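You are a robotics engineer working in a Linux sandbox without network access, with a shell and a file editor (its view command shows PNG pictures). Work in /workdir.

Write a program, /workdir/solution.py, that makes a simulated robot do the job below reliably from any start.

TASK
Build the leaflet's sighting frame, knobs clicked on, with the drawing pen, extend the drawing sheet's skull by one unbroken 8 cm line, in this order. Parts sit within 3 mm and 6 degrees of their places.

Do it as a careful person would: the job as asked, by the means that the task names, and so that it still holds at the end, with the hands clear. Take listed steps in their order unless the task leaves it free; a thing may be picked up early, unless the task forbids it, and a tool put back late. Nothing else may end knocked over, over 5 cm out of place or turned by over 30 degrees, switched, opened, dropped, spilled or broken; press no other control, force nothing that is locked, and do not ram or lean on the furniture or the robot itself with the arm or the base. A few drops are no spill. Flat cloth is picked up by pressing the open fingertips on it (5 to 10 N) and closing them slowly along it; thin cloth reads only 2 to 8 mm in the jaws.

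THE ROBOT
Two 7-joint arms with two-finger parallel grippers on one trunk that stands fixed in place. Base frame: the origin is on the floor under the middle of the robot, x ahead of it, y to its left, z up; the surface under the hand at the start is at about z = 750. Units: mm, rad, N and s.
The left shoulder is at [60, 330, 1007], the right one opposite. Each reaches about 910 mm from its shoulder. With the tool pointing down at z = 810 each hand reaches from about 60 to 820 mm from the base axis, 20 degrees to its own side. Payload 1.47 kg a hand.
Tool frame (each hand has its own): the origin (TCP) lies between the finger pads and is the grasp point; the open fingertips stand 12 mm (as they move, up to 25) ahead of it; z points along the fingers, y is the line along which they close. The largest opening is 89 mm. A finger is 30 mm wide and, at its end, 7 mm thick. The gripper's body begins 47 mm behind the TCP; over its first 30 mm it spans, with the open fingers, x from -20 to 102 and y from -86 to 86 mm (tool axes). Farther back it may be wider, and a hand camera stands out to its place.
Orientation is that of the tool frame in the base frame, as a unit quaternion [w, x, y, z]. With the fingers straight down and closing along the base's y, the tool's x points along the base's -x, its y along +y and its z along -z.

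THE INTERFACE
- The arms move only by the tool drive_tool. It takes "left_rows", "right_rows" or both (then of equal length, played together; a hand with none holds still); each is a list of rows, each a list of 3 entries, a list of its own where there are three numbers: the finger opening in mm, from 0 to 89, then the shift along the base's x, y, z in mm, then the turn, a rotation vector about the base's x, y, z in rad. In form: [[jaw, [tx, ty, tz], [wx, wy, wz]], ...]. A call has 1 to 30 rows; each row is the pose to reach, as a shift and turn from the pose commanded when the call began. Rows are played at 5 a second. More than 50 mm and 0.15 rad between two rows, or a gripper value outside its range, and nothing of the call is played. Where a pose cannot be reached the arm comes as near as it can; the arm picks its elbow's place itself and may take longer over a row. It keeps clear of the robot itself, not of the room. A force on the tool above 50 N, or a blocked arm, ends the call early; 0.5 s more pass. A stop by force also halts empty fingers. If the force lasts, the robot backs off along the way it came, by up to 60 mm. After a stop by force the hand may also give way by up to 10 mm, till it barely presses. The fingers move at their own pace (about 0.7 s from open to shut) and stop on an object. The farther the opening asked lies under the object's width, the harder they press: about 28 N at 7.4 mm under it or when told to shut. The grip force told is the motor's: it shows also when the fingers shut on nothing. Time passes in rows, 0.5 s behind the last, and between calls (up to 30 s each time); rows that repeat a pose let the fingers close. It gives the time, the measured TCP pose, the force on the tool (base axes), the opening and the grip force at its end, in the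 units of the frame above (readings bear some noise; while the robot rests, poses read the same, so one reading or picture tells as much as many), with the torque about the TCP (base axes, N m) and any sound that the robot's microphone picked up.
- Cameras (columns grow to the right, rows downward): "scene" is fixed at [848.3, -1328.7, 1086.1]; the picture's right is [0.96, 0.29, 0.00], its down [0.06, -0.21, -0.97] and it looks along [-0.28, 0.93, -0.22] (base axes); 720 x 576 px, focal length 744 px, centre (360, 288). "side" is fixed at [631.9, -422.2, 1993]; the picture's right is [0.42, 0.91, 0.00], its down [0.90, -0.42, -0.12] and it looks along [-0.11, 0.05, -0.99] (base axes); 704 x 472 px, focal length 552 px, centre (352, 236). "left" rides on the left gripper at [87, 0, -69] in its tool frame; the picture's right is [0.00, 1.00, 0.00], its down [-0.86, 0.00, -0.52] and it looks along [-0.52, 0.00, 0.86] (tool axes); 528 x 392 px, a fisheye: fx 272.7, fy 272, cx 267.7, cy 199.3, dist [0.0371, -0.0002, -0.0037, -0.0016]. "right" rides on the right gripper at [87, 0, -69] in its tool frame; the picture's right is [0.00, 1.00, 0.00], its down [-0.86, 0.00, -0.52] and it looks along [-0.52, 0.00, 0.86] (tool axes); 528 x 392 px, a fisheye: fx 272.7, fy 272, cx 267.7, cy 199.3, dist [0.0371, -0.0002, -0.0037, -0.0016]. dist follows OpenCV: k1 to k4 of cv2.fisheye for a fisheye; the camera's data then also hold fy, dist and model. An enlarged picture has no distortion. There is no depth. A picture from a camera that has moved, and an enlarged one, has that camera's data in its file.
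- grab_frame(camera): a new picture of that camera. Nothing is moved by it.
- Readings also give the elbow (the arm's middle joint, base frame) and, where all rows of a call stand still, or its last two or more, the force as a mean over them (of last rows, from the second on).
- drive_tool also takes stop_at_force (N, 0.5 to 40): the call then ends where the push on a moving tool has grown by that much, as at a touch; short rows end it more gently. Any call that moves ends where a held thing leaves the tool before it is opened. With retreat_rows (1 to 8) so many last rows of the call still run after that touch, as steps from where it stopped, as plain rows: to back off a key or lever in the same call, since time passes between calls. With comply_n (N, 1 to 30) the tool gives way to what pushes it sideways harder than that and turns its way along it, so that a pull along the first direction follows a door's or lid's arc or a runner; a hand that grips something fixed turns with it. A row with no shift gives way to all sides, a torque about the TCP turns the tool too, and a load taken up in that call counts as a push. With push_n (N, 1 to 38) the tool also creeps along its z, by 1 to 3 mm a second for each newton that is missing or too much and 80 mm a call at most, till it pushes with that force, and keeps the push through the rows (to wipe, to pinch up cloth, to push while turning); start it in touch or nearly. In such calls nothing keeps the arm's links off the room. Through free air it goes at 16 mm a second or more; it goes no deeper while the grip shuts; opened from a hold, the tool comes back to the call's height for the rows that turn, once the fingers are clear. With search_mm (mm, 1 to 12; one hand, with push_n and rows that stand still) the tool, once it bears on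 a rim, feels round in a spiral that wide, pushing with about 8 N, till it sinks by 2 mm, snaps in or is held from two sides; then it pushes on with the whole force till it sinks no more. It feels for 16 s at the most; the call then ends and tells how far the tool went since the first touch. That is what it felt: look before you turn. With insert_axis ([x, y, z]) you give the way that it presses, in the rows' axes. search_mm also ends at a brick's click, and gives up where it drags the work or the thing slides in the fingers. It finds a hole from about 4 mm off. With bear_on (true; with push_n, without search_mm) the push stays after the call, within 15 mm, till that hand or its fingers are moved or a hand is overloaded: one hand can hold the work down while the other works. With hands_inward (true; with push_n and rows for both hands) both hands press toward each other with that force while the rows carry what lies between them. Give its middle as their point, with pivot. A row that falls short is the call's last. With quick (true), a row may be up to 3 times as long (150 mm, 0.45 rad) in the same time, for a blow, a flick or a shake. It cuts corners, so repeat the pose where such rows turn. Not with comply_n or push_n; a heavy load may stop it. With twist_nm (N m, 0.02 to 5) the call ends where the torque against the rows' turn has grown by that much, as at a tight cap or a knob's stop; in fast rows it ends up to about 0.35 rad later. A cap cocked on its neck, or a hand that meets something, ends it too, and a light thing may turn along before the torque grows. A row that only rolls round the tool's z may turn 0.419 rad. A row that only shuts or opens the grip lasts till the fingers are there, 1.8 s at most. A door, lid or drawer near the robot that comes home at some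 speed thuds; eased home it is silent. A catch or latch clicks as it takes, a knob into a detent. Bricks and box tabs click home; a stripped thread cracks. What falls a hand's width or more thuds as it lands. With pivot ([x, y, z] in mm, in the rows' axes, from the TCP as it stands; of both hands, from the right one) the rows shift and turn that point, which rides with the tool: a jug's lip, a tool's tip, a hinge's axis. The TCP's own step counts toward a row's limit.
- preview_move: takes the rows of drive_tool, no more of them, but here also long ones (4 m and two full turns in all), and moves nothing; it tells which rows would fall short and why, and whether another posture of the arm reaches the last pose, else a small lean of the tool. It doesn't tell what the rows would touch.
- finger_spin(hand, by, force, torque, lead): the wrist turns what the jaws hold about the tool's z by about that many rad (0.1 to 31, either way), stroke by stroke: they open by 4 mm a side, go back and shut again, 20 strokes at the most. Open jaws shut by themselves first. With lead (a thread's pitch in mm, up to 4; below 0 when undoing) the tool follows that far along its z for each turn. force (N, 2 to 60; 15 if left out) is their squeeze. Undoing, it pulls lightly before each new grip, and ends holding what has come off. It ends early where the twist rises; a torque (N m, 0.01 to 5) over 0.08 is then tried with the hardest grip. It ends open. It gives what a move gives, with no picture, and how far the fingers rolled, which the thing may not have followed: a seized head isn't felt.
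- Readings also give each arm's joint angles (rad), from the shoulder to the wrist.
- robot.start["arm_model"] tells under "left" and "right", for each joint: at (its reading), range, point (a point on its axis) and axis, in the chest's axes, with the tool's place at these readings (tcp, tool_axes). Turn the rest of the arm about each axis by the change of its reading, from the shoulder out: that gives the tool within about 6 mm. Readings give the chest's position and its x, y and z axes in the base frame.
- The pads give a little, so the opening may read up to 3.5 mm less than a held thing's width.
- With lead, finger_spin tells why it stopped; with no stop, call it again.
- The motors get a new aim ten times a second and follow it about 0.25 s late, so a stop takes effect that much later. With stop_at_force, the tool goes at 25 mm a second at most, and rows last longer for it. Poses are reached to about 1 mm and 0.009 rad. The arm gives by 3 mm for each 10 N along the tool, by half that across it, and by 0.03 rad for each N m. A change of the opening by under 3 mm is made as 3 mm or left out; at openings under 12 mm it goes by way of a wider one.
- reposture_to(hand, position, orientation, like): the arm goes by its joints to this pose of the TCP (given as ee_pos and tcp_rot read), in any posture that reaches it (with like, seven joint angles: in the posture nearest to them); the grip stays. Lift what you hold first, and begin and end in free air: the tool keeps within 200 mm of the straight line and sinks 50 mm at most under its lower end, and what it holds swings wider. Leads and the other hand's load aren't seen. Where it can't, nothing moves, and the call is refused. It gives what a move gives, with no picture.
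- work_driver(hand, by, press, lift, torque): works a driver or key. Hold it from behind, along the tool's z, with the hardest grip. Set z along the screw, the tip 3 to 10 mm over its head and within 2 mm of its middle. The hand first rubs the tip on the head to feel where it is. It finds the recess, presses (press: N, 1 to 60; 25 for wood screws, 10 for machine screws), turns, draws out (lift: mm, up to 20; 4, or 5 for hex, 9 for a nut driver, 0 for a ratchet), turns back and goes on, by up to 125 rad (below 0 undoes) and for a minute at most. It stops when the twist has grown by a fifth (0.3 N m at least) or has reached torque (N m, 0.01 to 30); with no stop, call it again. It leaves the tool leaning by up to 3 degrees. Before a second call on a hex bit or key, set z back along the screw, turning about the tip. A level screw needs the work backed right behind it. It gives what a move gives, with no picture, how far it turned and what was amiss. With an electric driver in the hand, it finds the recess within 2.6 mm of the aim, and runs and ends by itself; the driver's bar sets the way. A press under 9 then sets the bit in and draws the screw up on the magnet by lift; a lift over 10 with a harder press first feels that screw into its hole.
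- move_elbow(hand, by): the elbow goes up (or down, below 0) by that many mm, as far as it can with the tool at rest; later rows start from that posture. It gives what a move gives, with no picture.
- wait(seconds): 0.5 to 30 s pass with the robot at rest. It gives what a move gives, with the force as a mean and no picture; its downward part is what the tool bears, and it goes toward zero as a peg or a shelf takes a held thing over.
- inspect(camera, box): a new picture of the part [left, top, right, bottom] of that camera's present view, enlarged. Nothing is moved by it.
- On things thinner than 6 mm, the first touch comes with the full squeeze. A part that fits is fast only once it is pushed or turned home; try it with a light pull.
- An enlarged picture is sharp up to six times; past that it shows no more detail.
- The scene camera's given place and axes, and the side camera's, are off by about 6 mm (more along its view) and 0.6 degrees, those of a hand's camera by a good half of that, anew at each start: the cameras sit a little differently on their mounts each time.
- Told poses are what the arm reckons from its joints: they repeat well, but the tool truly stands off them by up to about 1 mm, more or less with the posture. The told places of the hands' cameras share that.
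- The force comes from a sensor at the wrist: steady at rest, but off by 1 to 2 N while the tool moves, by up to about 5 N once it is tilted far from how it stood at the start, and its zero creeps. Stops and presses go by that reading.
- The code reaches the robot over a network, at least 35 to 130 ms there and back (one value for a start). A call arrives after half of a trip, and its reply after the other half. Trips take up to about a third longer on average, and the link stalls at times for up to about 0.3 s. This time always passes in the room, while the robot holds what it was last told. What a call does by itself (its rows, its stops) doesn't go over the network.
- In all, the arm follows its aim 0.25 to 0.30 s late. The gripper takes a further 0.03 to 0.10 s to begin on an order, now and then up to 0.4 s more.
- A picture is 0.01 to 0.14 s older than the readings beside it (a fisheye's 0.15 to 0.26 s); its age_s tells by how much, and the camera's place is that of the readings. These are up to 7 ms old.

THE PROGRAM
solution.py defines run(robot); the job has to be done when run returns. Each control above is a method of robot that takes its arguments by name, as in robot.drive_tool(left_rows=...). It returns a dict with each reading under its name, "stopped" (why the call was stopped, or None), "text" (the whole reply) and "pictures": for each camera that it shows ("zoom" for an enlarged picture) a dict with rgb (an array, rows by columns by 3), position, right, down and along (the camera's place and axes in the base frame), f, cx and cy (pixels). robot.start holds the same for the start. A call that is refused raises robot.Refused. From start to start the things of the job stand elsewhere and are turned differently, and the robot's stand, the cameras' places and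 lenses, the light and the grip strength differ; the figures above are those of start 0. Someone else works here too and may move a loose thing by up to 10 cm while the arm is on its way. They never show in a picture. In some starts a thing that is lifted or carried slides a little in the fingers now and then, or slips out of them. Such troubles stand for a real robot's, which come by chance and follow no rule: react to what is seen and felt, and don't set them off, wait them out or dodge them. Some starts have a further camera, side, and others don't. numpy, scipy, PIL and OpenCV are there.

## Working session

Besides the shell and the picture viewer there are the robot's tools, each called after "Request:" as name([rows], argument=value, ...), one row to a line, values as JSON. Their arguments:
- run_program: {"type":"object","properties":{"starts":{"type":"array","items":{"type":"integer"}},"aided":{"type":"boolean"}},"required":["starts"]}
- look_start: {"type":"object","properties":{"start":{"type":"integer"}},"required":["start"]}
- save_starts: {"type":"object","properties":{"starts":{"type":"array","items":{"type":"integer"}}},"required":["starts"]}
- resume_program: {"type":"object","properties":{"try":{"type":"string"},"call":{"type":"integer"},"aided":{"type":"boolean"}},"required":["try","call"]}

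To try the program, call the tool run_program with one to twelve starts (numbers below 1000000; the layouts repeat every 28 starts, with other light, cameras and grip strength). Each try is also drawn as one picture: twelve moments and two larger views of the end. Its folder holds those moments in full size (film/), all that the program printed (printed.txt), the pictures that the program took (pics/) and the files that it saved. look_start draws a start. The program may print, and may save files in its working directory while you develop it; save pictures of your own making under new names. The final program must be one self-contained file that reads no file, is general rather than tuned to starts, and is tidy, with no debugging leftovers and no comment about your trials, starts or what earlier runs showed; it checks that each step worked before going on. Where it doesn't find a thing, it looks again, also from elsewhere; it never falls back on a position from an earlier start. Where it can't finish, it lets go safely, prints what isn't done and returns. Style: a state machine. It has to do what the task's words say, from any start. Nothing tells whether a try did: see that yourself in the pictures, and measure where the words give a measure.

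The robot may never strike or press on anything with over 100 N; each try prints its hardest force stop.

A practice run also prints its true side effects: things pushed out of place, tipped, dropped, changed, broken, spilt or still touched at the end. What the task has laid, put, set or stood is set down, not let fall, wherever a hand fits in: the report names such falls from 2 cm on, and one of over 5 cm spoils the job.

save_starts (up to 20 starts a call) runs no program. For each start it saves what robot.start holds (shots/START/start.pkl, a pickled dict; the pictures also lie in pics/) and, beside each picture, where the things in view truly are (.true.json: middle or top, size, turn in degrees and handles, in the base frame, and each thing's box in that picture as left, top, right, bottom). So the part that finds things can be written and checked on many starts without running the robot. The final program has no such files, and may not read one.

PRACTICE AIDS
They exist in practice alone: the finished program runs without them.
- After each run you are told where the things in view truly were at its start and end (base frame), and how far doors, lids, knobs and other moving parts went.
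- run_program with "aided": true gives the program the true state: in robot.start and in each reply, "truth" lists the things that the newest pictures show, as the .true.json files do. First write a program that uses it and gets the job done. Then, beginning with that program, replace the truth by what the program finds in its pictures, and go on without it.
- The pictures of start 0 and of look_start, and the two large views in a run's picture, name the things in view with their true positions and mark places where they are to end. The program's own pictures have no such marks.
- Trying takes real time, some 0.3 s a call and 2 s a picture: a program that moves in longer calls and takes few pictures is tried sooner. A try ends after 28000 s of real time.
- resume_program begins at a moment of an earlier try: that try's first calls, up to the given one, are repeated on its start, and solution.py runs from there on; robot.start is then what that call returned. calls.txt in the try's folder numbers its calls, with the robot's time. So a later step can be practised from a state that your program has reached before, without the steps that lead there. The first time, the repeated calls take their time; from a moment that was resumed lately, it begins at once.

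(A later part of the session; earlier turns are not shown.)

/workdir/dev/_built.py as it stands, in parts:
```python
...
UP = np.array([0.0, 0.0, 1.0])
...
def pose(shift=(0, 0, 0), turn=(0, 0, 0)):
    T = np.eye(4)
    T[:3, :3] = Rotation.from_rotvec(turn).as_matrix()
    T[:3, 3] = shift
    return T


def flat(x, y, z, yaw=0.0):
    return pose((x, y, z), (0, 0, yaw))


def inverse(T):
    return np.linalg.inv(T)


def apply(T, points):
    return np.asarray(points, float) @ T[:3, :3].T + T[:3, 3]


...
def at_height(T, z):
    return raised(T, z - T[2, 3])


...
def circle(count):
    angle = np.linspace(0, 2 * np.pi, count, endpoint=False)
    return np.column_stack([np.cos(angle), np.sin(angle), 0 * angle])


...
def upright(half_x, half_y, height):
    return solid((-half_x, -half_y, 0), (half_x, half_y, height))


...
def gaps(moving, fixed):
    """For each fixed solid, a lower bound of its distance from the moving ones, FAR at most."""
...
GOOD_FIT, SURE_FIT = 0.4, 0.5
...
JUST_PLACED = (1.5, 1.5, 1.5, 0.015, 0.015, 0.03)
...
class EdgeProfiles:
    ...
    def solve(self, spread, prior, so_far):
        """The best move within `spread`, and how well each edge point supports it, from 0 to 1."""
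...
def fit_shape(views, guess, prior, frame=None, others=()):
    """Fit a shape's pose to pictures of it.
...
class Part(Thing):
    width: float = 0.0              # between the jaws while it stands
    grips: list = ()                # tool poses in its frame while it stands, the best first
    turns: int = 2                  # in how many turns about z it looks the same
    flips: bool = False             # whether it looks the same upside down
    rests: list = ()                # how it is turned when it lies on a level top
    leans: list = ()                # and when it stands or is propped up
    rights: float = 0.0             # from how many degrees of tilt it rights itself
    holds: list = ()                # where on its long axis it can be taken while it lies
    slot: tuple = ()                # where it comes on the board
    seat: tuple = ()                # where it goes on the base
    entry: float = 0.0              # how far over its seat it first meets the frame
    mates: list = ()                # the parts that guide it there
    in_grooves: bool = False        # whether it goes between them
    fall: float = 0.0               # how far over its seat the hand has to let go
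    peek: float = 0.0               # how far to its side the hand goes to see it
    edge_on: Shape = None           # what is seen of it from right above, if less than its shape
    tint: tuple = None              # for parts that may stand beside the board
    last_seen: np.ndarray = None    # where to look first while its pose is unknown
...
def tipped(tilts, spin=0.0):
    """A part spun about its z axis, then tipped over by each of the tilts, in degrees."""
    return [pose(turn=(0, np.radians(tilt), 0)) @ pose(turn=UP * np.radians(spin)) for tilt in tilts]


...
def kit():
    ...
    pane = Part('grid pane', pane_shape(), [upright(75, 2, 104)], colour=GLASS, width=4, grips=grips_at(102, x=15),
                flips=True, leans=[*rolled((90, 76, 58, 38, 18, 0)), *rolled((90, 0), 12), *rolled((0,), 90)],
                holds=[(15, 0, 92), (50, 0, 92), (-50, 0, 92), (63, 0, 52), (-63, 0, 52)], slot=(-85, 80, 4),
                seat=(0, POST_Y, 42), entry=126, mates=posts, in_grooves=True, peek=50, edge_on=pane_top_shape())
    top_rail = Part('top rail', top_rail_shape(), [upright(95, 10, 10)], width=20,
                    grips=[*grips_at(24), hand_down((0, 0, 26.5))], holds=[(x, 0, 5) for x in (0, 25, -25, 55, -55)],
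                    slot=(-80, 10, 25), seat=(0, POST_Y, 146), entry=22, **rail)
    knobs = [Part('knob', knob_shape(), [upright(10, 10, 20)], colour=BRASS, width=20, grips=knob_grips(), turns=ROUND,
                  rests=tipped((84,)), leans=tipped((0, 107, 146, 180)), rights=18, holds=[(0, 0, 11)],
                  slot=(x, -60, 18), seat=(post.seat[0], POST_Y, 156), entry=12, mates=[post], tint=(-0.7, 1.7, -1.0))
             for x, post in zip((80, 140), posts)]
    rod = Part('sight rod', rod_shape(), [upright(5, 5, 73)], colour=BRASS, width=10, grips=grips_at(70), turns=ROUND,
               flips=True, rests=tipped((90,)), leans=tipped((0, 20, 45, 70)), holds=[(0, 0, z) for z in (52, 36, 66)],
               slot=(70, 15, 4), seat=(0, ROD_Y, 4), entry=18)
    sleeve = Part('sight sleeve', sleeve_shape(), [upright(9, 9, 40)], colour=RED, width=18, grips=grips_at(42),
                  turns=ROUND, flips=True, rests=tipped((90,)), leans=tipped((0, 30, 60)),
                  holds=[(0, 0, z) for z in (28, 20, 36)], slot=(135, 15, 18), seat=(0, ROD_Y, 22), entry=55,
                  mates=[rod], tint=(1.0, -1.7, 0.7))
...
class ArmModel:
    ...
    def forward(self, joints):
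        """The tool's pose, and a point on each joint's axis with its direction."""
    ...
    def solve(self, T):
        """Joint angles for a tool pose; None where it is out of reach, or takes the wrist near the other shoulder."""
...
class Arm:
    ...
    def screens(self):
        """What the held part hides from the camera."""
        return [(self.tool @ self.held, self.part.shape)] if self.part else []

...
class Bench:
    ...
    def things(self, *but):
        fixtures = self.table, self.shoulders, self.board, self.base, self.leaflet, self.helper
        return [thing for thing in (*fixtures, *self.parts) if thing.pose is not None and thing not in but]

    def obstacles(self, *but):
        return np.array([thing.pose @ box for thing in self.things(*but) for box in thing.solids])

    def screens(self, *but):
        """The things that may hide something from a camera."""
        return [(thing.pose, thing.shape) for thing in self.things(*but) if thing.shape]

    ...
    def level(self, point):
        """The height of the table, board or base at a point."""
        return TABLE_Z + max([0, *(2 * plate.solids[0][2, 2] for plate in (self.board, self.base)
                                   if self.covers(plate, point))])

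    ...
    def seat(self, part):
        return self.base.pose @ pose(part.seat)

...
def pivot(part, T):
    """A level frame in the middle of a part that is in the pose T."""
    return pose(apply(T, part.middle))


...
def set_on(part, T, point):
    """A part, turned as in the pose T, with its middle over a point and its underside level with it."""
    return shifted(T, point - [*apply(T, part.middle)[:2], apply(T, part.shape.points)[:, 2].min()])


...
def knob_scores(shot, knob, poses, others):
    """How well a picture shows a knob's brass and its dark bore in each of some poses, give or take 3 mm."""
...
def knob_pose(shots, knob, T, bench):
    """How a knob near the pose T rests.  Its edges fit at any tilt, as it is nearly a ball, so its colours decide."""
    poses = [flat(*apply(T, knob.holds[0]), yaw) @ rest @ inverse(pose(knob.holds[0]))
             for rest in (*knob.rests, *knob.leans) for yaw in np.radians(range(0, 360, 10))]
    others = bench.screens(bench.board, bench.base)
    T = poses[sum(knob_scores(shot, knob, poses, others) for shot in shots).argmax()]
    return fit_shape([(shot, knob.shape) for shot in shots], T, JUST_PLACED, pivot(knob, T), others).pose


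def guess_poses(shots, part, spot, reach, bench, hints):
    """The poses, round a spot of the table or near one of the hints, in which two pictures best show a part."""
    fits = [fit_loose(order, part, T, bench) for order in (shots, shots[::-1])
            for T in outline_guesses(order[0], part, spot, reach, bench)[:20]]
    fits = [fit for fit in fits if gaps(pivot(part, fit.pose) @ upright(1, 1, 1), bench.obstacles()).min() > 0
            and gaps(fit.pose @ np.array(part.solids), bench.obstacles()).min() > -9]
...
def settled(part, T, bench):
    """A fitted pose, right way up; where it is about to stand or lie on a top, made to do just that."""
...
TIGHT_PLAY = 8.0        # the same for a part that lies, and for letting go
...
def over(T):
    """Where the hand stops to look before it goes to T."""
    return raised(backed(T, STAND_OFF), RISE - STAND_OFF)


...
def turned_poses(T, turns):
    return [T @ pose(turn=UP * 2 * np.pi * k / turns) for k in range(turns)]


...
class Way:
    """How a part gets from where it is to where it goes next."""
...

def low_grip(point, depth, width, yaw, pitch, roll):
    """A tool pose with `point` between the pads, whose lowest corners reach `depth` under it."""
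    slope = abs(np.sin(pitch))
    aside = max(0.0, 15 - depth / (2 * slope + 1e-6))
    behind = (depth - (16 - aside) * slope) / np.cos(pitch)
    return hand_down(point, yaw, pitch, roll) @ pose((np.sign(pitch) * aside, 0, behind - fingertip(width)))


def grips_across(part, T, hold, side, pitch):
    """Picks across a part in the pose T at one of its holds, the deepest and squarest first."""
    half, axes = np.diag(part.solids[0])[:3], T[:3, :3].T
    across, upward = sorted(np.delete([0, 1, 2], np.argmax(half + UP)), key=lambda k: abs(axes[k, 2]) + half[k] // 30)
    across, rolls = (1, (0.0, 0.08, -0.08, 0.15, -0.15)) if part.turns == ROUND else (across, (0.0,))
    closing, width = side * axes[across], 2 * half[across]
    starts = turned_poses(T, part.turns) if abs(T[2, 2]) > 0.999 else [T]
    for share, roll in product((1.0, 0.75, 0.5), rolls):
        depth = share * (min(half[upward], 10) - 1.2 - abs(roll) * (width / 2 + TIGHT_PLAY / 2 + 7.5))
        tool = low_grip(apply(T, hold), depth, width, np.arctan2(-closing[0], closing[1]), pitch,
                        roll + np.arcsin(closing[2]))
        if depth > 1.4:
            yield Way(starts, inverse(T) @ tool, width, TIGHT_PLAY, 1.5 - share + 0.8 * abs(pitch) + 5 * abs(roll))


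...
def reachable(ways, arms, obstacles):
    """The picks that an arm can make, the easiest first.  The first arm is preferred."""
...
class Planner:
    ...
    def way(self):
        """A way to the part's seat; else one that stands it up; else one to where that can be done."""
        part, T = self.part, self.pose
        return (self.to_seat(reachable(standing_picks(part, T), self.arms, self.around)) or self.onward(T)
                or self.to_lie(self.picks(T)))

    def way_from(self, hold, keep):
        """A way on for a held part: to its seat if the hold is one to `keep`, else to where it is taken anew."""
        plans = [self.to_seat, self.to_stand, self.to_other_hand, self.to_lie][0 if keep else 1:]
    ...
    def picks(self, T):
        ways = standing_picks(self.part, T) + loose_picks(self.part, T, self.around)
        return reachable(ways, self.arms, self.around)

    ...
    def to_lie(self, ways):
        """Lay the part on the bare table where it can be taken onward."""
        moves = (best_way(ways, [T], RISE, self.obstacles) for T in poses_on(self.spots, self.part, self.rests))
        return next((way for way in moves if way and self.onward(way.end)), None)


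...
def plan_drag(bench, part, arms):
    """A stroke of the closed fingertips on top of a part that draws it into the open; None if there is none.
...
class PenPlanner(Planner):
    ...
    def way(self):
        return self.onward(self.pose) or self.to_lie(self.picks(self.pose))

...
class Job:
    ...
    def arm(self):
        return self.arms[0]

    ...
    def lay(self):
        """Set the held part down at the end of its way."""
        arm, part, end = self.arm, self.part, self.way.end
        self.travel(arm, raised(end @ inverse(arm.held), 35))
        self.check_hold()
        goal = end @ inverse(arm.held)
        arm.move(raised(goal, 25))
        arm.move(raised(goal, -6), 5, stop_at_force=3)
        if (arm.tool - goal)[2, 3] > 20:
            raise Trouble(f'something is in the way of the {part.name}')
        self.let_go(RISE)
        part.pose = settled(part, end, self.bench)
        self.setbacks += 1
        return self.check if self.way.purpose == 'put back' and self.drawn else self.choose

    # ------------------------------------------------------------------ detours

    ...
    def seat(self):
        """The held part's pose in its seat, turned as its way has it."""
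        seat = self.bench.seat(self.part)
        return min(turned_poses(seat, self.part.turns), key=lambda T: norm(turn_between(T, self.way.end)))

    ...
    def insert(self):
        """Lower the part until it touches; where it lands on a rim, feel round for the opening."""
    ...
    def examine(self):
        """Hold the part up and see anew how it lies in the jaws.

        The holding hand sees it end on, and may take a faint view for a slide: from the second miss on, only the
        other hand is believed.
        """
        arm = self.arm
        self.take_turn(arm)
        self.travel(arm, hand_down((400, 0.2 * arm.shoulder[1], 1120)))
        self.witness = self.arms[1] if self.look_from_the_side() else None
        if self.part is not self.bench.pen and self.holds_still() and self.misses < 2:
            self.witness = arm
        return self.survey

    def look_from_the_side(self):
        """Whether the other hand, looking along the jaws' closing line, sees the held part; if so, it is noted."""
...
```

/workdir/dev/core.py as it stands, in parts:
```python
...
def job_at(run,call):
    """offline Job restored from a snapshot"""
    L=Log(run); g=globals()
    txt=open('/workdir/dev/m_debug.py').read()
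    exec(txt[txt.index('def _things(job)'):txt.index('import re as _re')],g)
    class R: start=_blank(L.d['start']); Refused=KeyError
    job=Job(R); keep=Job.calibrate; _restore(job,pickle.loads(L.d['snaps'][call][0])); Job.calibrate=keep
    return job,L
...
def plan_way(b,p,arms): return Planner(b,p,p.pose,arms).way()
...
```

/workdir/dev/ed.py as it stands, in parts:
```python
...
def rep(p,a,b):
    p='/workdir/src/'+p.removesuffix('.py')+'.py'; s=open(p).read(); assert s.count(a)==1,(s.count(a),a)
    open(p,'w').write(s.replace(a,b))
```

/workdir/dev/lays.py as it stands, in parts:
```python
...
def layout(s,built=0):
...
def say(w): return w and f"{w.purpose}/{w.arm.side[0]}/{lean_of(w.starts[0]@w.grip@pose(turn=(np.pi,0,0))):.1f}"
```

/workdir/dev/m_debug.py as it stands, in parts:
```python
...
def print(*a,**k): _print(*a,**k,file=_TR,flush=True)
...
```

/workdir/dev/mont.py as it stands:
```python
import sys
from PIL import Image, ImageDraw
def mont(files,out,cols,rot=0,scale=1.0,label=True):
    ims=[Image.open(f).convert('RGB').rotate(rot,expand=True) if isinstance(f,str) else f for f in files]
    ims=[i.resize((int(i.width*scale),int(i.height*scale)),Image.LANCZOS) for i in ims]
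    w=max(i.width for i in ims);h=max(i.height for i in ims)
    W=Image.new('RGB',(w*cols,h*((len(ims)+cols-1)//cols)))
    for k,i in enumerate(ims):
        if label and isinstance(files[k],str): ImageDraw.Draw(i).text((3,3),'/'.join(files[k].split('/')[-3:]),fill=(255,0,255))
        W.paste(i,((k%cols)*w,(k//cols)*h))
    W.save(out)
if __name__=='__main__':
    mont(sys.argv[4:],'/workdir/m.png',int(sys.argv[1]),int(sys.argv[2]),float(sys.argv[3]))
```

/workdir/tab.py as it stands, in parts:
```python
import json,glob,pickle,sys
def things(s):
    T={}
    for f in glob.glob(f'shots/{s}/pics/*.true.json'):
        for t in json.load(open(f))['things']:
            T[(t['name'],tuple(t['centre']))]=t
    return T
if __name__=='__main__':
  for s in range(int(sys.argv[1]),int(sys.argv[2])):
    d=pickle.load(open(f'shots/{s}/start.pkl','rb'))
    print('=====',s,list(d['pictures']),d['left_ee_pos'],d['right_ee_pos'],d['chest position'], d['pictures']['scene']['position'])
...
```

View /workdir/m.png

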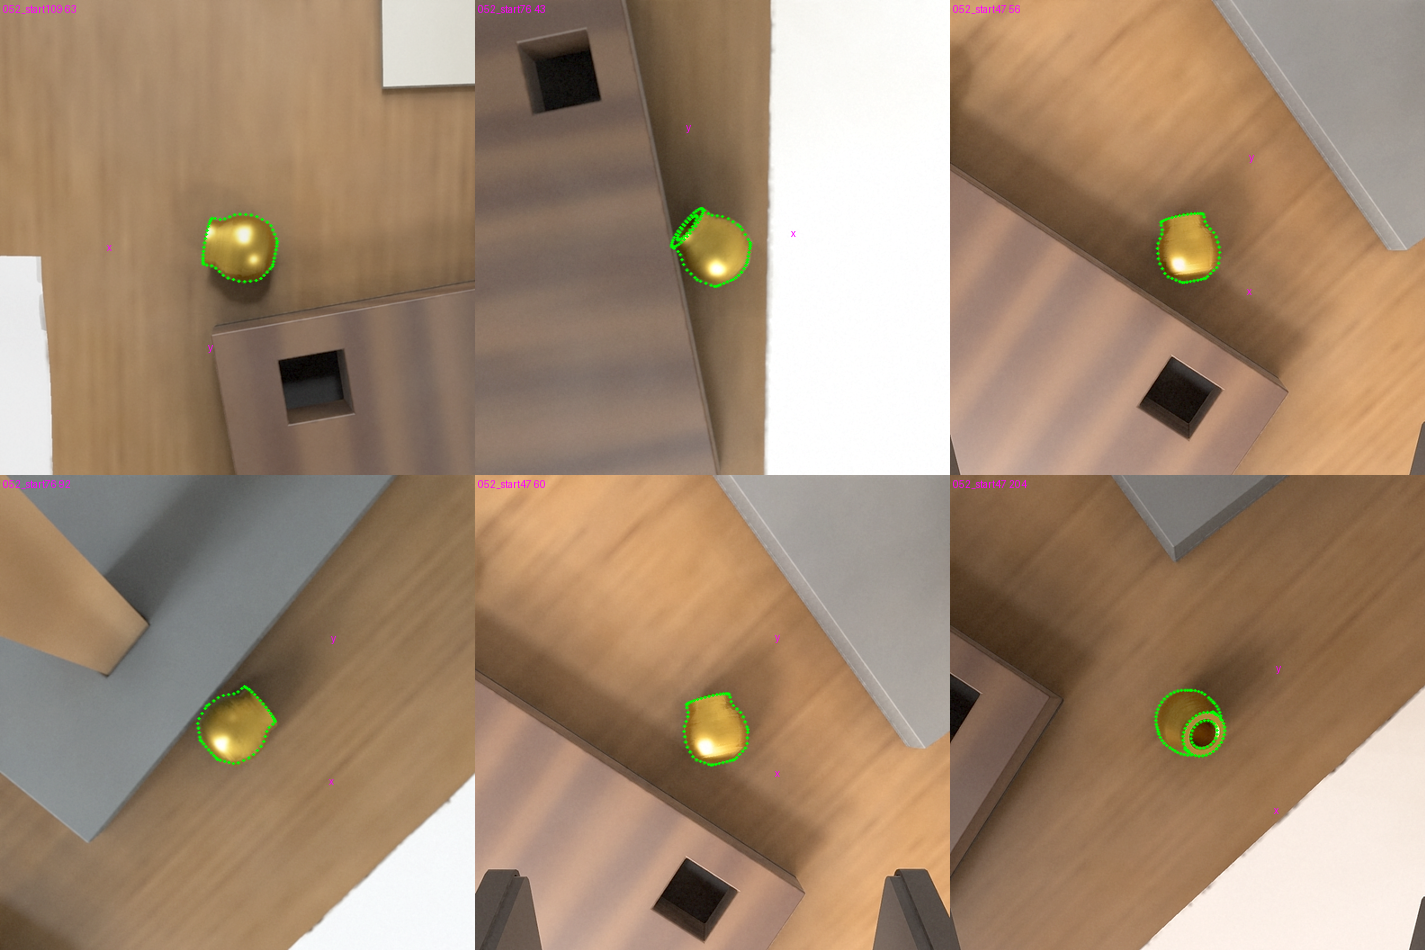

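```bash
cd /workdir && export OMP_NUM_THREADS=1 OPENBLAS_NUM_THREADS=1; dev/pl 052_start47 | awk '{ if (match($0,/@[0-9]+$/)) n=substr($0,RSTART+1)+0; if (n>=250 && n<=255) print }' | grep -v guess | cut -c1-150 | head -12; echo; dev/pl 052_start4 | grep -B7 'stopped on its way' | grep -v guess | cut -c1-190 | grep -v Setback | head -20; sed -n 1,222p src/f_arm.py
```

```text
 == grasp knob @252
 253 t484 drive r n2 j28 [0.0 0.0 0.0] -> [435.8 -47.3 852.0] F[-0.8 0.2 -0.4] w27.7 g0 
 254 t485 drive r n1 j28 [0.3 -0.1 -29.9] -> [437.2 -47.6 821.4] F[-0.7 0.3 -0.6] w27.7 g0 
 255 t487 drive r n5 j28 [-14.7 2.6 -37.1] {sf: 4} -> [421.3 -45.0 784.9] F[-0.8 0.2 -0.4] w27.7 g0 
 256 t489 drive r n2 j0 [0.0 0.0 0.0] -> [421.3 -45.0 784.9] F[-0.8 0.2 -0.3] w0.0 g23 
 !! TROUBLE the fingers missed the knob
Setback: the fingers missed the knob

 192 t366 drive l n9 j89 [-175.1 77.2 73.9] -> [446.9 741.8 1066.2] F[0.8 -0.1 0.0] w88.8 g0 
 194 t370 drive l n8 j89 [-159.6 5.0 49.8] -> [286.8 747.1 1116.5] F[0.5 -0.3 0.0] w88.8 g0 
 196 t373 drive l n8 j89 [-137.2 -47.2 33.8] -> [150.2 699.7 1149.5] F[0.6 -0.2 -0.1] w88.8 g0 
 == approach knob @197
 198 t377 drive r n10 j88 [245.1 237.3 -43.1] -> [394.9 -462.5 1107.0] F[0.0 -0.6 0.2] w87.5 g0 
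 200 t381 drive r n9 j88 [-37.9 280.5 -68.9] -> [356.9 -181.6 1038.3] F[-0.7 -0.3 0.4] w87.5 g0 
 202 t383 drive r n6 j88 [0.0 0.0 -180.0] -> [356.4 -182.6 977.6] F[-0.5 -0.3 0.2] w87.5 g0 
 !! TROUBLE the right arm was stopped on its way
--
 1248 t2618 drive l n5 j88 [166.1 0.0 5.0] -> [604.2 621.9 993.8] F[1.0 0.4 0.6] w88.8 g0 
 1251 t2622 drive l n8 j88 [18.3 43.1 -1.4] -> [621.4 665.3 992.7] F[1.4 0.2 0.2] w88.8 g0 
 1253 t2628 drive l n10 j88 [61.2 -345.5 -7.1] -> [682.9 319.8 985.1] F[1.0 0.6 -0.3] w88.8 g0 
 1254 t2631 drive l n10 j88 [-136.9 -330.0 -1.1] -> [545.9 -10.6 983.3] F[1.4 0.7 -0.5] w88.8 g0 
 1256 t2635 drive l n9 j88 [-243.0 -176.5 3.3] -> [302.7 -186.8 987.4] F[1.2 0.2 0.6] w88.8 g0 
 1259 t2639 drive l n8 j88 [-19.8 2.7 -8.1] -> [283.2 -184.5 979.2] F[1.1 0.3 0.6] w88.8 g0 
 1260 t2640 drive l n7 j88 [-16.3 1.0 -4.7] -> [274.9 -183.5 976.8] F[1.1 0.2 0.6] w88.8 g0 
 !! TROUBLE the left arm was stopped on its way
# ---------------------------------------------------------------------------- arms

class ArmModel:
    """Kinematics of one arm, for postures with the elbow up and the third joint at zero."""

    FREE = [0, 1, 3, 4, 5, 6]
    STRAIGHT_ELBOW = 0.4

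    def __init__(self, start, side):
        told = start['arm_model'][side]
        chest = np.eye(4)
        chest[:3, :3], chest[:3, 3] = np.transpose(start['chest axes']), start['chest position']
        self.rest, self.limits = np.array(told['at']), np.array(told['range'])
        self.points = apply(chest, told['point'])
        self.axes = unit(np.array(told['axis']) @ chest[:3, :3].T)
        turn = Rotation.from_matrix(np.transpose(told['tool_axes'])).as_rotvec()
        self.tool = chest @ pose(told['tcp'], turn)

    def forward(self, joints):
        """The tool's pose, and a point on each joint's axis with its direction."""
        turns = Rotation.from_rotvec(self.axes * (joints - self.rest)[:, None]).as_matrix()
        T, step, points, axes = np.eye(4), np.eye(4), [], []
        for turn, point, axis in zip(turns, self.points, self.axes):
            points.append(apply(T, point))
            axes.append(T[:3, :3] @ axis)
            step[:3, :3], step[:3, 3] = turn, point - turn @ point
            T = T @ step
        return T @ self.tool, np.array(points), np.array(axes)

    def solve(self, T):
        """Joint angles for a tool pose; None where it is out of reach, or takes the wrist near the other shoulder."""
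        out = T[:3, 3] - self.points[0]
        joints = np.array([self.axes[0, 2] * np.arctan2(out[1], out[0]), 0.2, 0, 1.6, 0, 1.3, 0])
        now, _, axes = self.forward(joints)
        joints[6] = turn_between(now, T) @ axes[6]
        for _ in range(25):
            now, points, axes = self.forward(joints)
            miss = np.r_[(T[:3, 3] - now[:3, 3]) / 300, turn_between(now, T)]
            if np.abs(miss).max() < 1e-3:
                joints[6] = wrap(joints[6])
                apart = norm(points[4, :2] * (1, -1) - self.points[0, :2])
                return joints if self.margin(joints) > 0 and apart > 250 else None
            slope = np.vstack([np.cross(axes, now[:3, 3] - points).T / 300, axes.T])[:, self.FREE]
            step = np.linalg.solve(slope.T @ slope + 1e-3 * np.eye(6), slope.T @ miss)
            joints[self.FREE] += step * min(1.0, 0.5 / np.abs(step).max())
        return None

    def solids(self, joints, opening):
        """The hand, wrist and forearm in a posture."""
        T, points, _ = self.forward(joints)
        return [*T @ hand_solids(opening), beam(points[3], points[4], 55, 60), beam(points[4], points[6], 55, 60)]

    def margin(self, joints):
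        """How far, in rad, a posture is from joint limits and from a straight elbow or wrist."""
        return min((joints - self.limits[:, 0]).min(), (self.limits[:, 1] - joints).min(),
                   joints[3] - self.STRAIGHT_ELBOW - 0.2, abs(joints[5]) + 0.02)


class Arm:
    """One arm with its gripper and hand camera."""

    def __init__(self, robot, side):
        self.robot, self.side = robot, side
        self.model = ArmModel(robot.start, side)
        self.reply = robot.start
        self.aim = self.tool
        self.jaw = self.opening
        self.lens = robot.start['pictures'][side]
        self.told_mount = inverse(self.model.tool) @ camera_pose(self.lens)
        self.mount = self.told_mount
        self.settled = True
        self.sounds = ''
        self.part = None            # what the jaws hold
        self.held = None            # its pose in the tool frame

    def _read(self, name):
        return np.array(self.reply[f'{self.side}_{name}'], float)

    @property
    def tool(self):
        w, x, y, z = self._read('tcp_rot')
        return pose(self._read('ee_pos'), Rotation.from_quat([x, y, z, w]).as_rotvec())

    @property
    def joints(self):
        return self._read('joint angles')

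    @property
    def force(self):
        return self._read('contact_force')

    @property
    def opening(self):
        return float(self._read('gripper_width'))

    @property
    def shoulder(self):
        return self.model.points[0]

    def load(self):
        """The solids that the hand carries, in the tool frame."""
        return [self.held @ box for box in self.part.solids] if self.part else []

    def hang(self):
        """How far under the TCP the load may hang once it has slid and swung."""
        return norm(corners(self.part, self.held)).max() + 30 if self.part else 1.0

    def solids(self):
        """The arm and its load where they are."""
        return [*self.model.solids(self.joints, self.opening), *(self.tool @ box for box in self.load())]

    def screens(self):
        """What the held part hides from the camera."""
        return [(self.tool @ self.held, self.part.shape)] if self.part else []

    def _call(self, control, aim, **arguments):
        """Run a control; returns whether it was stopped or fell short."""
        self.reply = getattr(self.robot, control)(**arguments)
        self.settled = False
        self.sounds += self.reply.get('heard') or ''
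        aim = self.tool if aim is None else aim
        short = any('out of reach' in name for name in self.reply) and norm((self.tool - aim)[:3, 3]) > 2
        stopped = bool(self.reply['stopped'] or short)
        self.aim = self.tool if stopped else aim
        if self.part and self.opening < 1.5:
            raise Trouble(f'the {self.part.name} slipped out of the fingers')
        return stopped

    def follow(self, poses, **options):
        """Drive through the poses, one to a row."""
        rows = [[float(self.jaw), (T[:3, 3] - self.aim[:3, 3]).tolist(),
                 turn_between(self.aim, T).tolist()] for T in poses]
        aim = None if 'push_n' in options else poses[-1]
        return self._call('drive_tool', aim, **{f'{self.side}_rows': rows}, **options)

    def move(self, T, step=30.0, **options):
        """Go straight to a pose, at `step` mm to a row or as near to that as one call allows."""
        shift, turn = T[:3, 3] - self.aim[:3, 3], turn_between(self.aim, T)
        n = int(np.clip(np.ceil(max(norm(shift) / step, norm(turn) / 0.1)), 1, 30))
        start = self.aim
        return self.follow([pose(start[:3, 3] + shift * k / n, turn * k / n) @ shifted(start, -start[:3, 3])
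                            for k in range(1, n + 1)], **options)

    def go(self, T, **options):
        """Like move, but with no call where the hand is there already."""
        return self.move(T, **options) if norm((T - self.aim)[:3, 3]) > 1 else None

    def swing(self, start, end):
        """Follow the tool's way from one posture to another, in legs that each end in its posture."""
        postures = np.linspace(start, end, 200)
        poses = [self.model.forward(joints)[0] for joints in postures]
        rows = np.cumsum([max(norm((b - a)[:3, 3]) / 36, norm(turn_between(a, b)) / 0.11)
                          for a, b in zip(poses, poses[1:])])
        marks = 1 + np.flatnonzero(np.diff(rows.astype(int), append=-1))
        for leg in np.array_split(marks, 1 + len(marks) // 10):
            stopped = self.follow([poses[k] for k in leg]) or self.reposture(postures[leg[-1]])
            if stopped:
                return stopped
        return None

    def reposture(self, joints):
        """Bring the elbow back to where the posture has it, with the tool in its place."""
        if np.abs(self.joints - joints).max() < 0.15:
            return None
        x, y, z, w = Rotation.from_matrix(self.aim[:3, :3]).as_quat().tolist()
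        try:
            return self._call('reposture_to', self.aim, hand=self.side, position=self.aim[:3, 3].tolist(),
                              orientation=[w, x, y, z], like=joints.tolist())
        except self.robot.Refused:
            return None

    def set_jaw(self, opening):
        self.jaw = opening
        return self.follow([self.aim] * 2)

    def rest(self):
        """Let the arm come to rest; the force is then read as a mean."""
        return self._call('wait', self.aim, seconds=0.5)

    def _shot(self, picture):
        tool = camera_pose(picture) @ inverse(self.told_mount)
        return Shot(picture, tool @ self.mount, tool, self.opening)

    def _settle(self):
        if not self.settled:
            time.sleep(0.35)
            self.settled = True

    def look(self):
        self._settle()
        return self._shot(self.robot.grab_frame(camera=self.side)['pictures'][self.side])

    def zoom(self, points, margin=10.0):
        """An enlarged picture of these points with `margin` mm round them; None if out of view."""
        view = Shot(self.lens, self.tool @ self.mount, self.tool, self.opening)
        points = np.atleast_2d(points)
        pixels = view.project(points)
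        spare = (margin * self.lens['f'] / norm(points - view.eye))[:, None]
        low = np.maximum((pixels - spare).min(0), 0)
        high = np.minimum((pixels + spare).max(0), view.size)
        if np.any(high - low < 4):
            return None
        half = np.minimum(max(44, (high - low).max() / 2), view.size / 2)
        middle = np.clip((low + high) / 2, half, view.size - half)
        self._settle()
        box = np.rint(np.r_[middle - half, middle + half]).astype(int).tolist()
        return self._shot(self.robot.inspect(camera=self.side, box=box)['pictures']['zoom'])

    def calibrate(self):
        """Find how the camera sits on the hand from its view of the open fingers."""
        outline, views = finger_outline(self.opening), []
        for side in (-1, 1):
            finger = [(x, side * (self.opening / 2 + 3), z) for x, z in ((16, 11), (-15, -18))]
            shot = self.zoom(apply(self.tool, finger), 8)
            views.append((Shot(shot.picture, self.told_mount, np.eye(4), shot.opening), outline))
        found = fit_shape(views, np.eye(4), [5, 5, 5, 0.012, 0.012, 0.012], frame=self.told_mount)
        if found.support < 0.7:
            return False
        self.mount = inverse(found.pose) @ self.told_mount
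        return True
```

```bash
cd /workdir && export OMP_NUM_THREADS=1 OPENBLAS_NUM_THREADS=1; ls runs/052_start4 | head; sed -n 202,204p runs/052_start4/calls.txt | cut -c1-600; grep -l 'stopped on its way' runs/0[3-5]*/printed.txt runs/0[3-5]*/trace.txt 2>/dev/null; cat > /tmp/a.py <<'EOF'
exec(open('/workdir/dev/core.py').read())
job,L=job_at('052_start4',197); arm=job.arm; T=over(job.part.pose@job.way.grip)
for z in (1038,977,858):
    q=arm.model.solve(at_height(T,z)); print(z,q, arm.model.forward(q)[1][[3,4,6]].round())
print(T, arm.model.limits, arm.shoulder)
EOF
python /tmp/a.py; grep -n 'def _call' -B2 -A22 dev/m_debug.py | cut -c1-220
```

```text
calls.txt
film
film.png
log.pkl
mem.txt
pics
printed.txt
solution.py
trace.txt
202 383.2 s drive_tool
203 384.2 s drive_tool
204 386.1 s drive_tool
runs/033_start40/printed.txt
runs/034_start42/printed.txt
runs/037_start55/printed.txt
runs/052_start4/printed.txt
runs/033_start40/trace.txt
runs/034_start42/trace.txt
runs/037_start55/trace.txt
runs/052_start4/trace.txt
1038 [ 0.373 -1.159  0.     2.999  0.504  0.537  2.473] [[-171. -420. 1173.]
 [ 156. -292. 1156.]
 [ 272. -255. 1137.]]
977 [ 0.454 -1.08   0.     3.136  0.657  0.314  2.339] [[-150. -433. 1192.]
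 [ 154. -284. 1100.]
 [ 272. -255. 1076.]]
858 [ 0.493 -0.479  0.     2.96   2.398  0.239  0.586] [[ -18. -372. 1291.]
 [ 221. -244. 1068.]
 [ 272. -255.  957.]]
[[  -0.501   -0.65     0.571  357.189]
 [  -0.429    0.76     0.489 -182.21 ]
 [  -0.751    0.      -0.66   857.982]
 [   0.       0.       0.       1.   ]] [[-3.054  3.054]
 [-2.025  2.059]
 [-3.054  3.054]
 [-0.052  3.159]
 [-3.054  3.054]
 [-1.658  3.107]
 [-3.054  3.054]] [  59.634 -330.112 1007.1  ]
```

```bash
cd /workdir && grep -h -B1 '\*\* HELD' runs/05[0-2]*/trace.txt | grep -v '^--' | paste - - | sed 's/ at=[^]]*\]//; s/ r=[^]]*\]//; s/\[[0-9. -]*\] true [^]]*\]//' | cut -c1-110; echo; for f in $(grep -l 'knob has slid' runs/04[4-9]*/trace.txt runs/03*/trace.txt); do echo $f $(grep -B1 'TROUBLE the knob has slid' $f | grep fit | sed 's/ at=.*//; s/fit#[0-9]* knob//'); done | cut -c1-220; python - <<'EOF'
import glob,re
import numpy as np
S=[]
for f in glob.glob('/workdir/runs/04[4-9]*/trace.txt'):
    t=open(f).read()
    for m in re.finditer(r'== align knob @\d+\n(?:.*\n){0,2}? *fit#\d+ knob s=([\d.]+)',t): S.append(float(m.group(1)))
print(len(S),np.percentile(S,[0,2,5,10,25,50,100]))
EOF
```

```text
      fit#21 knob s=0.81/0.8 d=[-0.1 0.4 0.2]	  ** HELD True  tilt 0
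      fit#21 knob s=0.82/0.8 d=[0.2 -0.4 -0.6]	  ** HELD True  tilt 1
      fit#26 knob s=0.32/0.8 d=[0.1 0.1 -0.9]	  ** HELD False  tilt 179
      fit#38 knob s=0.54/0.8 d=[0.5 0.2 0.3]	  ** HELD True  tilt 1
      fit#21 knob s=0.77/0.8 d=[-0.3 0.3 0.2]	  ** HELD True  tilt 0
      fit#37 knob s=0.77/0.8 d=[0.0 -0.0 0.2]	  ** HELD True  tilt 0
      fit#63 knob s=0.70/0.7 d=[-0.0 -0.2 0.7]	  ** HELD True  tilt 2
      fit#21 knob s=0.87/0.8 d=[-0.1 0.4 -0.0]	  ** HELD True  tilt 0
      fit#21 knob s=0.85/0.8 d=[0.1 0.8 -0.8]	  ** HELD True  tilt 0
      fit#40 knob s=0.57/0.7 d=[0.8 0.5 -1.4]	  ** HELD True  tilt 4
      fit#220 knob s=0.72/0.7 d=[0.7 0.2 -2.5]	  ** HELD True  tilt 1
      fit#21 knob s=0.72/0.7 d=[-0.1 0.2 0.7]	  ** HELD True  tilt 0
      fit#26 knob s=0.26/0.7 d=[-0.0 0.0 -0.7]	  ** HELD False  tilt 180
      fit#75 knob s=0.34/0.8 d=[0.5 0.0 -2.1]	  ** HELD False  tilt 180
      fit#122 knob s=0.32/0.7 d=[-0.1 -0.1 3.0]	  ** HELD False  tilt 180
      fit#127 knob s=0.62/0.8 d=[0.2 0.2 0.6]	  ** HELD True  tilt 0
      fit#134 knob s=0.68/0.7 d=[0.1 0.3 -0.1]	  ** HELD True  tilt 1

runs/044_start47/trace.txt s=0.27/0.6 d=[-0.0 -0.2 -2.1] r=[0 0 -0]
runs/036_start47/trace.txt s=0.51/0.6 d=[-0.2 0.1 1.6] r=[0 -3 0]
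83 [0.27  0.63  0.68  0.69  0.725 0.76  0.86 ]
```

```bash
cd /workdir && grep -A70 'TROUBLE the knob has slid' runs/044_start47/trace.txt | grep -E 'examined|held moved|== |!!|way |fit#[0-9]+ knob' | awk '/fit#/{l=$0;next}{if(l)print l; l=""; print}' | cut -c1-170 | head -24
```

```text
  !! TROUBLE the knob has slid in the jaws
  == recover knob @372
  == examine knob @373
      examined#163 s=0.63 v=0.7 tone=0.03 moved=[-1.4 -0.2 3.4] swing=-0.5 at=[389.7 -65.8 1106.0] tilt=52.0 1s true [391.0, -66.0, 1103.0] tilt 120
      fit#164 knob s=0.51/0.7 d=[0.1 -0.1 -0.5] r=[0 1 -0] at=[397.5 -65.9 1100.4]
  == survey knob @384
  == resume knob @391
  == go_on knob @391
      way on set_down seat right cost 4.7 lean 0.00 to [449 -88 906] 15s
  == set_down knob @391
  == search knob @408
  == take_stock knob @469
  == choose knob @469
      way lay right cost 9.5 lean 0.15 from [525 -1 758] tilt 81 to [503 -27 759] 17s
  == approach knob @469
      fit#205 knob s=0.61/1.0 d=[0.4 1.1 0.7] r=[9 -6 -5] at=[525.2 -0.2 759.1]
  == grasp knob @478
  == lift knob @482
  == use knob @483
  == lay knob @483
      fit#206 knob s=0.60/0.7 d=[0.5 0.2 -0.0] r=[-0 -4 -0] at=[503.1 -27.1 793.4]
  == choose knob @496
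      way lay left cost 5.3 lean 1.10 from [503 -27 759] tilt 84 to [510 457 752] 12s
  == approach knob @506
```

```bash
cd /workdir && export OMP_NUM_THREADS=1 OPENBLAS_NUM_THREADS=1 && cp -r src old/src_052 2>/dev/null; cat dev/ed.py; cat > /tmp/e.py <<'EOF'
import sys; sys.path.insert(0,'/workdir/dev')
from ed import *
rep('g_bench','''    """How a knob near the pose T rests.  Its edges fit at any tilt, as it is nearly a ball, so its colours decide."""
    poses = [flat(*apply(T, knob.holds[0]), yaw) @ rest @ inverse(pose(knob.holds[0]))
             for rest in (*knob.rests, *knob.leans) for yaw in np.radians(range(0, 360, 10))]
    others = bench.screens(bench.board, bench.base)
    T = poses[sum(knob_scores(shot, knob, poses, others) for shot in shots).argmax()]
    return fit_shape([(shot, knob.shape) for shot in shots], T, JUST_PLACED, pivot(knob, T), others).pose
''','''    """How a knob near the pose T rests.

    It is nearly a ball, so its edges fit at any tilt and its colours decide.  Upside down, with the light falling
    into its bore, it is known by the rings of its collar instead.
    """
    poses = [flat(*apply(T, knob.holds[0]), yaw) @ rest @ inverse(pose(knob.holds[0]))
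             for rest in (*knob.rests, *knob.leans) for yaw in np.radians(range(0, 360, 10))]
    views, others = [(shot, knob.shape) for shot in shots], bench.screens(bench.board, bench.base)
    scores = sum(knob_scores(shot, knob, poses, others) for shot in shots)
    by_colour, upside_down = (fit_shape(views, P, JUST_PLACED, pivot(knob, P), others)
                              for P in (poses[scores.argmax()], max(poses, key=lean_of)))
    return (upside_down if upside_down.weakest > SURE_FIT else by_colour).pose
''')
rep('d_parts','''    holds: list = ()                # where on its long axis it can be taken while it lies
''','''    holds: list = ()                # where on its long axis it can be taken while it lies
    bite: float = 1.4               # how far under that axis the pads have to reach
''')
rep('d_parts','''rights=18, holds=[(0, 0, 11)],
''','''rights=18, holds=[(0, 0, 11)], bite=5,
''')
rep('h_plan','if depth > 1.4:','if depth > part.bite:')
rep('h_plan','''def low_grip(point''','''def ball_picks(part, T):
    """A knob is round enough to be lifted with the jaws turned any way, however it lies."""
    upright_poses = turned_poses(pose(apply(T, part.holds[0]) - part.holds[0]), 24 * (part.name == 'knob'))
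    return [Way([T], inverse(T) @ P @ grip, part.width + 2, TIGHT_PLAY, 0.1 * rank)
            for P in upright_poses for rank, grip in enumerate(part.grips)]


def low_grip(point''')
rep('h_plan','''                or self.to_lie(self.picks(T)))

    def way_from(self, hold, keep):
        """A way on''','''                or self.to_lie(self.picks(T) + reachable(ball_picks(part, T), self.arms, self.around)))

    def way_from(self, hold, keep):
        """A way on''')
rep('j_job','''        part.pose = settled(part, end, self.bench)
        self.setbacks += 1
''','''        part.pose = settled(part, end, self.bench)
        if part.name == 'knob':         # it may have rolled or tipped
            part.last_seen, part.pose = end[:3, 3], None
        self.setbacks += 1
''')
rep('j_job','''        The holding hand sees it end on, and may take a faint view for a slide: from the second miss on, only the
        other hand is believed.
''','''        The holding hand sees it end on, and may take a faint view for a slide: from the second miss on, only the
        other hand is believed.  To that hand a knob is hidden by the pads.
''')
rep('j_job','''self.witness = self.arms[1] if self.look_from_the_side() else None''','''self.witness = self.arms[1] if self.part.name != 'knob' and self.look_from_the_side() else None''')
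EOF
python /tmp/e.py; cat dev/evp.py; cat dev/lays.py | head -40; cat src/b_solids.py | head -30; grep -n 'def fingertip' -A5 src/*.py; grep -n 'def hand_solids' -A16 src/*.py
```

```text
def sub(p,a,b,new):
    p='/workdir/src/'+p.removesuffix('.py')+'.py'; s=open(p).read(); i=s.index(a); j=s.index(b,i) if b else len(s)
    open(p,'w').write(s[:i]+new+s[j:])
def rep(p,a,b):
    p='/workdir/src/'+p.removesuffix('.py')+'.py'; s=open(p).read(); assert s.count(a)==1,(s.count(a),a)
    open(p,'w').write(s.replace(a,b))
# evp.py parts : planner on the drop set, with all earlier parts seated
exec(open('/workdir/dev/ds.py').read())
import time as _t
want=set(map(int,sys.argv[1].split(','))); F=pickle.load(open('/tmp/evs_a.pkl','rb')); F.update(pickle.load(open('/tmp/evs_b.pkl','rb')))
def cases(want):
  for r in samples():
    if r['part'] not in want or (r['s'],r['part']) not in F: continue
    P=r['P']; c=np.array(r['truth']['centre']); b=r['bench']
    ok=[f for f in F[r['s'],r['part']] if norm(apply(f[0],P.middle)-c)<6]
    if not ok: continue
    T=ok[0][0]; T=shifted(T,c-apply(T,P.middle)); t=r['truth']['tilt']
    if P.name=='knob': T=set_on(P,flat(0,0,0,r['s'])@tipped([min((0,85,180),key=lambda a:abs(a-t))])[0],np.r_[c[:2],b.level(c)])
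    for q in b.parts[:r['part']]:
        q.pose=b.seat(q)
        if gaps([T@s for s in P.solids],[q.pose@s for s in q.solids]).min()<-2: q.pose=None
    class R: start=_blank(r['L'].d['start']); Refused=KeyError
    P.pose=T; yield r,b,P,[Arm(R,'right'),Arm(R,'left')]
def _blank(start):
    for c in('left','right'): start['pictures'][c]['rgb']=np.zeros((392,528,3),np.uint8)
    return start
if __name__=='__main__':
  for r,b,P,arms in cases(want):
    t0=_t.time(); w=plan_way(b,P,arms) or plan_drag(b,P,arms); c=apply(P.pose,P.middle)
    near=[(t.name,round(g)) for t in b.things(P,b.table) for g in [gaps([P.pose@s for s in P.solids],[t.pose@s for s in t.solids]).min()] if g<30]
    print(r['s'],P.name,'t',r['truth']['tilt'],c.round(),'|',w and f"{w.purpose} {w.arm.side} c{w.cost:.1f} lean {lean_of(w.starts[0]@w.grip@pose(turn=(np.pi,0,0))):.2f} end {w.end[:3,3].round()}",'%.0fs'%(_t.time()-t0),near if not w else '',flush=True)
exec(open('/workdir/dev/core.py').read())
import tab, time as _t
def layout(s,built=0):
    T=list(tab.things(s).values()); g=lambda n:[t for t in T if t['name']==n]
    b=Bench(); P=lambda t,z:flat(*t['centre'][:2],z,np.radians(t['yaw'] or 0))
    b.board.pose=P(g('frame board')[0],750); b.base.pose=P(g('frame base')[0],750)
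    b.leaflet.pose=flat(365,min(-590,b.base.pose[1,3]-335),750,np.radians(-84))
    for i,p in enumerate(b.parts[:10]):
        p.pose=b.board.pose@pose(p.slot)
        if p.tint and i!=5:
            for t in g('post knob' if p.name=='knob' else p.name):
                if not b.covers(b.board,np.array(t['centre'])): p.pose=P(t,750)
        if i<built: p.pose=b.seat(p)
    class R: start=pickle.load(open(f'/workdir/shots/{s}/start.pkl','rb')); Refused=KeyError
    return b,[Arm(R,'right'),Arm(R,'left')]
def say(w): return w and f"{w.purpose}/{w.arm.side[0]}/{lean_of(w.starts[0]@w.grip@pose(turn=(np.pi,0,0))):.1f}"
# ---------------------------------------------------------------------------- clearance
# A solid is a box given as a 4 x 4 matrix: its three half edges, then its middle.

FAR = 60.0


def solid(low, high):
    low, high = np.array(low, float), np.array(high, float)
    return pose((low + high) / 2) @ np.diag([*np.abs(high - low) / 2, 1])


def upright(half_x, half_y, height):
    return solid((-half_x, -half_y, 0), (half_x, half_y, height))


def beam(a, b, half_thick, half_wide):
    """A box from point a to point b, whose width lies level."""
    a, b = np.array(a, float), np.array(b, float)
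    side = unit(np.cross(b - a, UP) + 1e-6)
    T = pose((a + b) / 2)
    T[:3, :3] = np.column_stack([(b - a) / 2, half_wide * side, half_thick * unit(np.cross(b - a, side))])
    return T


def gaps(moving, fixed):
    """For each fixed solid, a lower bound of its distance from the moving ones, FAR at most."""
    moving, fixed = np.reshape(moving, (-1, 4, 4))[:, :3], np.reshape(fixed, (-1, 4, 4))[:, :3]
    between = moving[:, None, :, 3] - fixed[None, :, :, 3]
    spans = np.abs(moving[:, None, :, :3]).sum(-1) + np.abs(fixed[None, :, :, :3]).sum(-1)
    i, j = np.nonzero(np.all(np.abs(between) < spans + FAR, axis=-1))
src/b_shapes.py:115:def fingertip(opening):
src/b_shapes.py-116-    """How far the fingertips stand ahead of the TCP; they swing on 55 mm links."""
src/b_shapes.py-117-    return np.sqrt(55 ** 2 - (opening / 2 - 9) ** 2) - 30.1
src/b_shapes.py-118-
src/b_shapes.py-119-
src/b_shapes.py-120-def finger_outline(opening):
--
src/h_plan.py:314:def fingertips_on(point, heading):
src/h_plan.py-315-    """Poses of the closed hand that touch a point with the fingertips' front edge, and how far they reach back."""
src/h_plan.py-316-    yaw, tip = np.arctan2(heading[1], heading[0]), fingertip(0)
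src/h_plan.py-317-    level = [(hand_down(point - lead * heading + tip * UP, yaw + turn), 2 * lead)
src/h_plan.py-318-             for turn, lead in ((0, 12), (np.pi, 12), (np.pi / 2, 5), (-np.pi / 2, 5))]
src/h_plan.py-319-    leaning = [(hand_down(point, yaw + turn, pitch) @ pose((np.sign(pitch) * 15, 0, -tip)), 5)
src/b_solids.py:40:def hand_solids(opening):
src/b_solids.py-41-    """The gripper in the tool frame: six solids for its body, camera and joint, then those of the fingers."""
src/b_solids.py-42-    h, tip = opening / 2, fingertip(opening)
src/b_solids.py-43-    found = [solid((-20, -50, -77), (29, 50, -47)), solid((-37, -50, -152), (37, 50, -77)),
src/b_solids.py-44-             solid((-56, -17, -119), (-33, 17, -82)), solid((-50, -50, -260), (50, 50, -152)),
src/b_solids.py-45-             beam((80.5, 0, -89), (102, 0, -77), 12.5, 14), beam((36, 0, -122), (82, 0, -92), 7, 14)]
src/b_solids.py-46-    for side in (-1, 1):
src/b_solids.py-47-        found += [solid((-16, side * h, tip - 40), (16, side * (h + 7.5), tip)),
src/b_solids.py-48-                  solid((-12, side * h, tip - 40), (12, side * (h + 16), tip - 8)),
src/b_solids.py-49-                  solid((-19, side * h, -80), (19, side * max(60, h + 42), tip - 37))]
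src/b_solids.py-50-    return np.array(found)
src/b_solids.py-51-
src/b_solids.py-52-
```

```bash
cd /workdir && export OMP_NUM_THREADS=1 OPENBLAS_NUM_THREADS=1 && cat > dev/evk.py <<'EOF'
# evk.py seed n : chains of ways for a knob that has rolled to (near) a wall, frame built
exec(open('/workdir/dev/lays.py').read())
def case(seed):
    rng=np.random.default_rng(seed); s=int(rng.integers(28)); b,arms=layout(s,5); P=b.parts[5]; a,e=P.pose[:3,3],b.seat(P)[:3,3]; P.pose=None
    tilt=rng.choice([0,84,84,84,107,146,180]); obs=b.obstacles(b.table)
    def room(c): return gaps(pose(np.r_[c[:2],b.level(c)+12])@upright(.01,.01,1),obs).min()
    while True:
        c=a+(e-a)*rng.uniform()+rng.normal(size=3)*15; d=circle(60)[rng.integers(60)]
        if room(c)>10.5: break
    for k in range(int(rng.exponential(70))):
        n=c+d
        if b.level(n)<b.level(c):
            n=next((n+d*j for j in range(40) if room(n+d*j)>10.5),c)
        if room(n)<10.5 or n[0]<240: c=c-d*rng.uniform(0,4)*(room(c-4*d)>10.5); break
        c=n
    P.pose=set_on(P,flat(0,0,0,rng.uniform(0,7))@tipped([tilt])[0],np.r_[c[:2],b.level(c)])
    return s,tilt,b,arms,P
if __name__=='__main__':
  for seed in eval(sys.argv[1]):
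    s,tilt,b,arms,P=case(seed); c=apply(P.pose,P.middle); t0=_t.time(); chain=[]
    near=[f'{t.name[:6]}{g:.0f}' for t in b.things(P,b.table) for g in [gaps(pose(c+2*UP)@upright(.01,.01,1),[t.pose@x for x in t.solids]).min()] if g<40 and abs(g-(c[2]+2-b.level(c)))>.01]
    for k in range(4):
        w=plan_way(b,P,arms) or plan_drag(b,P,arms); chain.append(f'{say(w)}'+('*' if w and w.width==22 else ''))
        if not w or w.purpose!='lay': break
        P.pose=settled(P,w.end,b)
    print(seed,f'L{s} t{tilt}',c.round(),' '.join(near),'|',' > '.join(chain),f'{_t.time()-t0:.0f}s',flush=True)
EOF
(timeout 570 python dev/evk.py 'range(0,60,2)' > /tmp/k0.txt 2>&1 &); timeout 570 python dev/evk.py 'range(1,60,2)' > /tmp/k1.txt 2>&1; sleep 3; sort -n /tmp/k0.txt /tmp/k1.txt | cut -c1-150
```

```text
0 L23 t107 [315. -30. 778.] knob13 | drag/r/0.0 60s
1 L13 t84 [407. -31. 760.] board32 | lay/r/0.6 > seat/r/1.1 56s
2 L23 t84 [330. -79. 760.] board20 | lay/r/0.3* > seat/r/0.1 64s
3 L22 t0 [354. -61. 778.] knob12 | seat/r/0.0 3s
4 L20 t180 [338. -60. 778.] sight 30 | drag/r/0.0 44s
5 L18 t146 [ 464. -151.  783.]  | drag/l/0.0 60s
6 L12 t84 [328. -48. 778.] knob35 | lay/l/0.1 > lay/l/1.1 > seat/l/0.0 92s
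7 L26 t107 [380.  53. 778.] knob36 sight 20 | drag/r/0.0 39s
8 L20 t84 [319. -76. 778.] board12 | lay/l/0.3* > lay/l/1.1 > seat/l/0.0 85s
9 L11 t180 [283. -43. 778.] knob14 | drag/r/0.0 35s
10 L21 t180 [322. -27. 778.] knob33 | drag/l/0.0 56s
11 L3 t0 [ 345. -140.  760.]  | seat/r/0.0 4s
12 L17 t84 [ 389. -154.  760.] board21 | lay/r/0.3* > seat/l/0.8 57s
13 L25 t180 [ 421. -115.  760.] board22 base34 | drag/r/0.4 40s
14 L4 t146 [342.  -1. 761.] board14 | drag/r/0.0 26s
15 L26 t107 [490. -24. 760.] board13 | drag/r/0.0 27s
16 L15 t84 [374. -12. 778.] knob30 | lay/l/0.0* > lay/l/1.1 > seat/l/0.0 65s
17 L20 t146 [283. -92. 779.]  | drag/l/0.0 46s
19 L16 t84 [ 337. -213.  760.] base13 post31 bottom33 grid p38 | drag/r/0.4 31s
21 L8 t146 [ 331. -123.  761.] board33 knob27 | drag/l/0.0 41s
23 L1 t107 [ 403. -150.  782.] bottom23 grid p28 | lay/r/0.8 > lay/r/1.1 > seat/r/0.3 60s
25 L14 t84 [327. 133. 778.] knob13 | lay/r/0.0* > lay/l/1.1 > seat/r/0.3 70s
```

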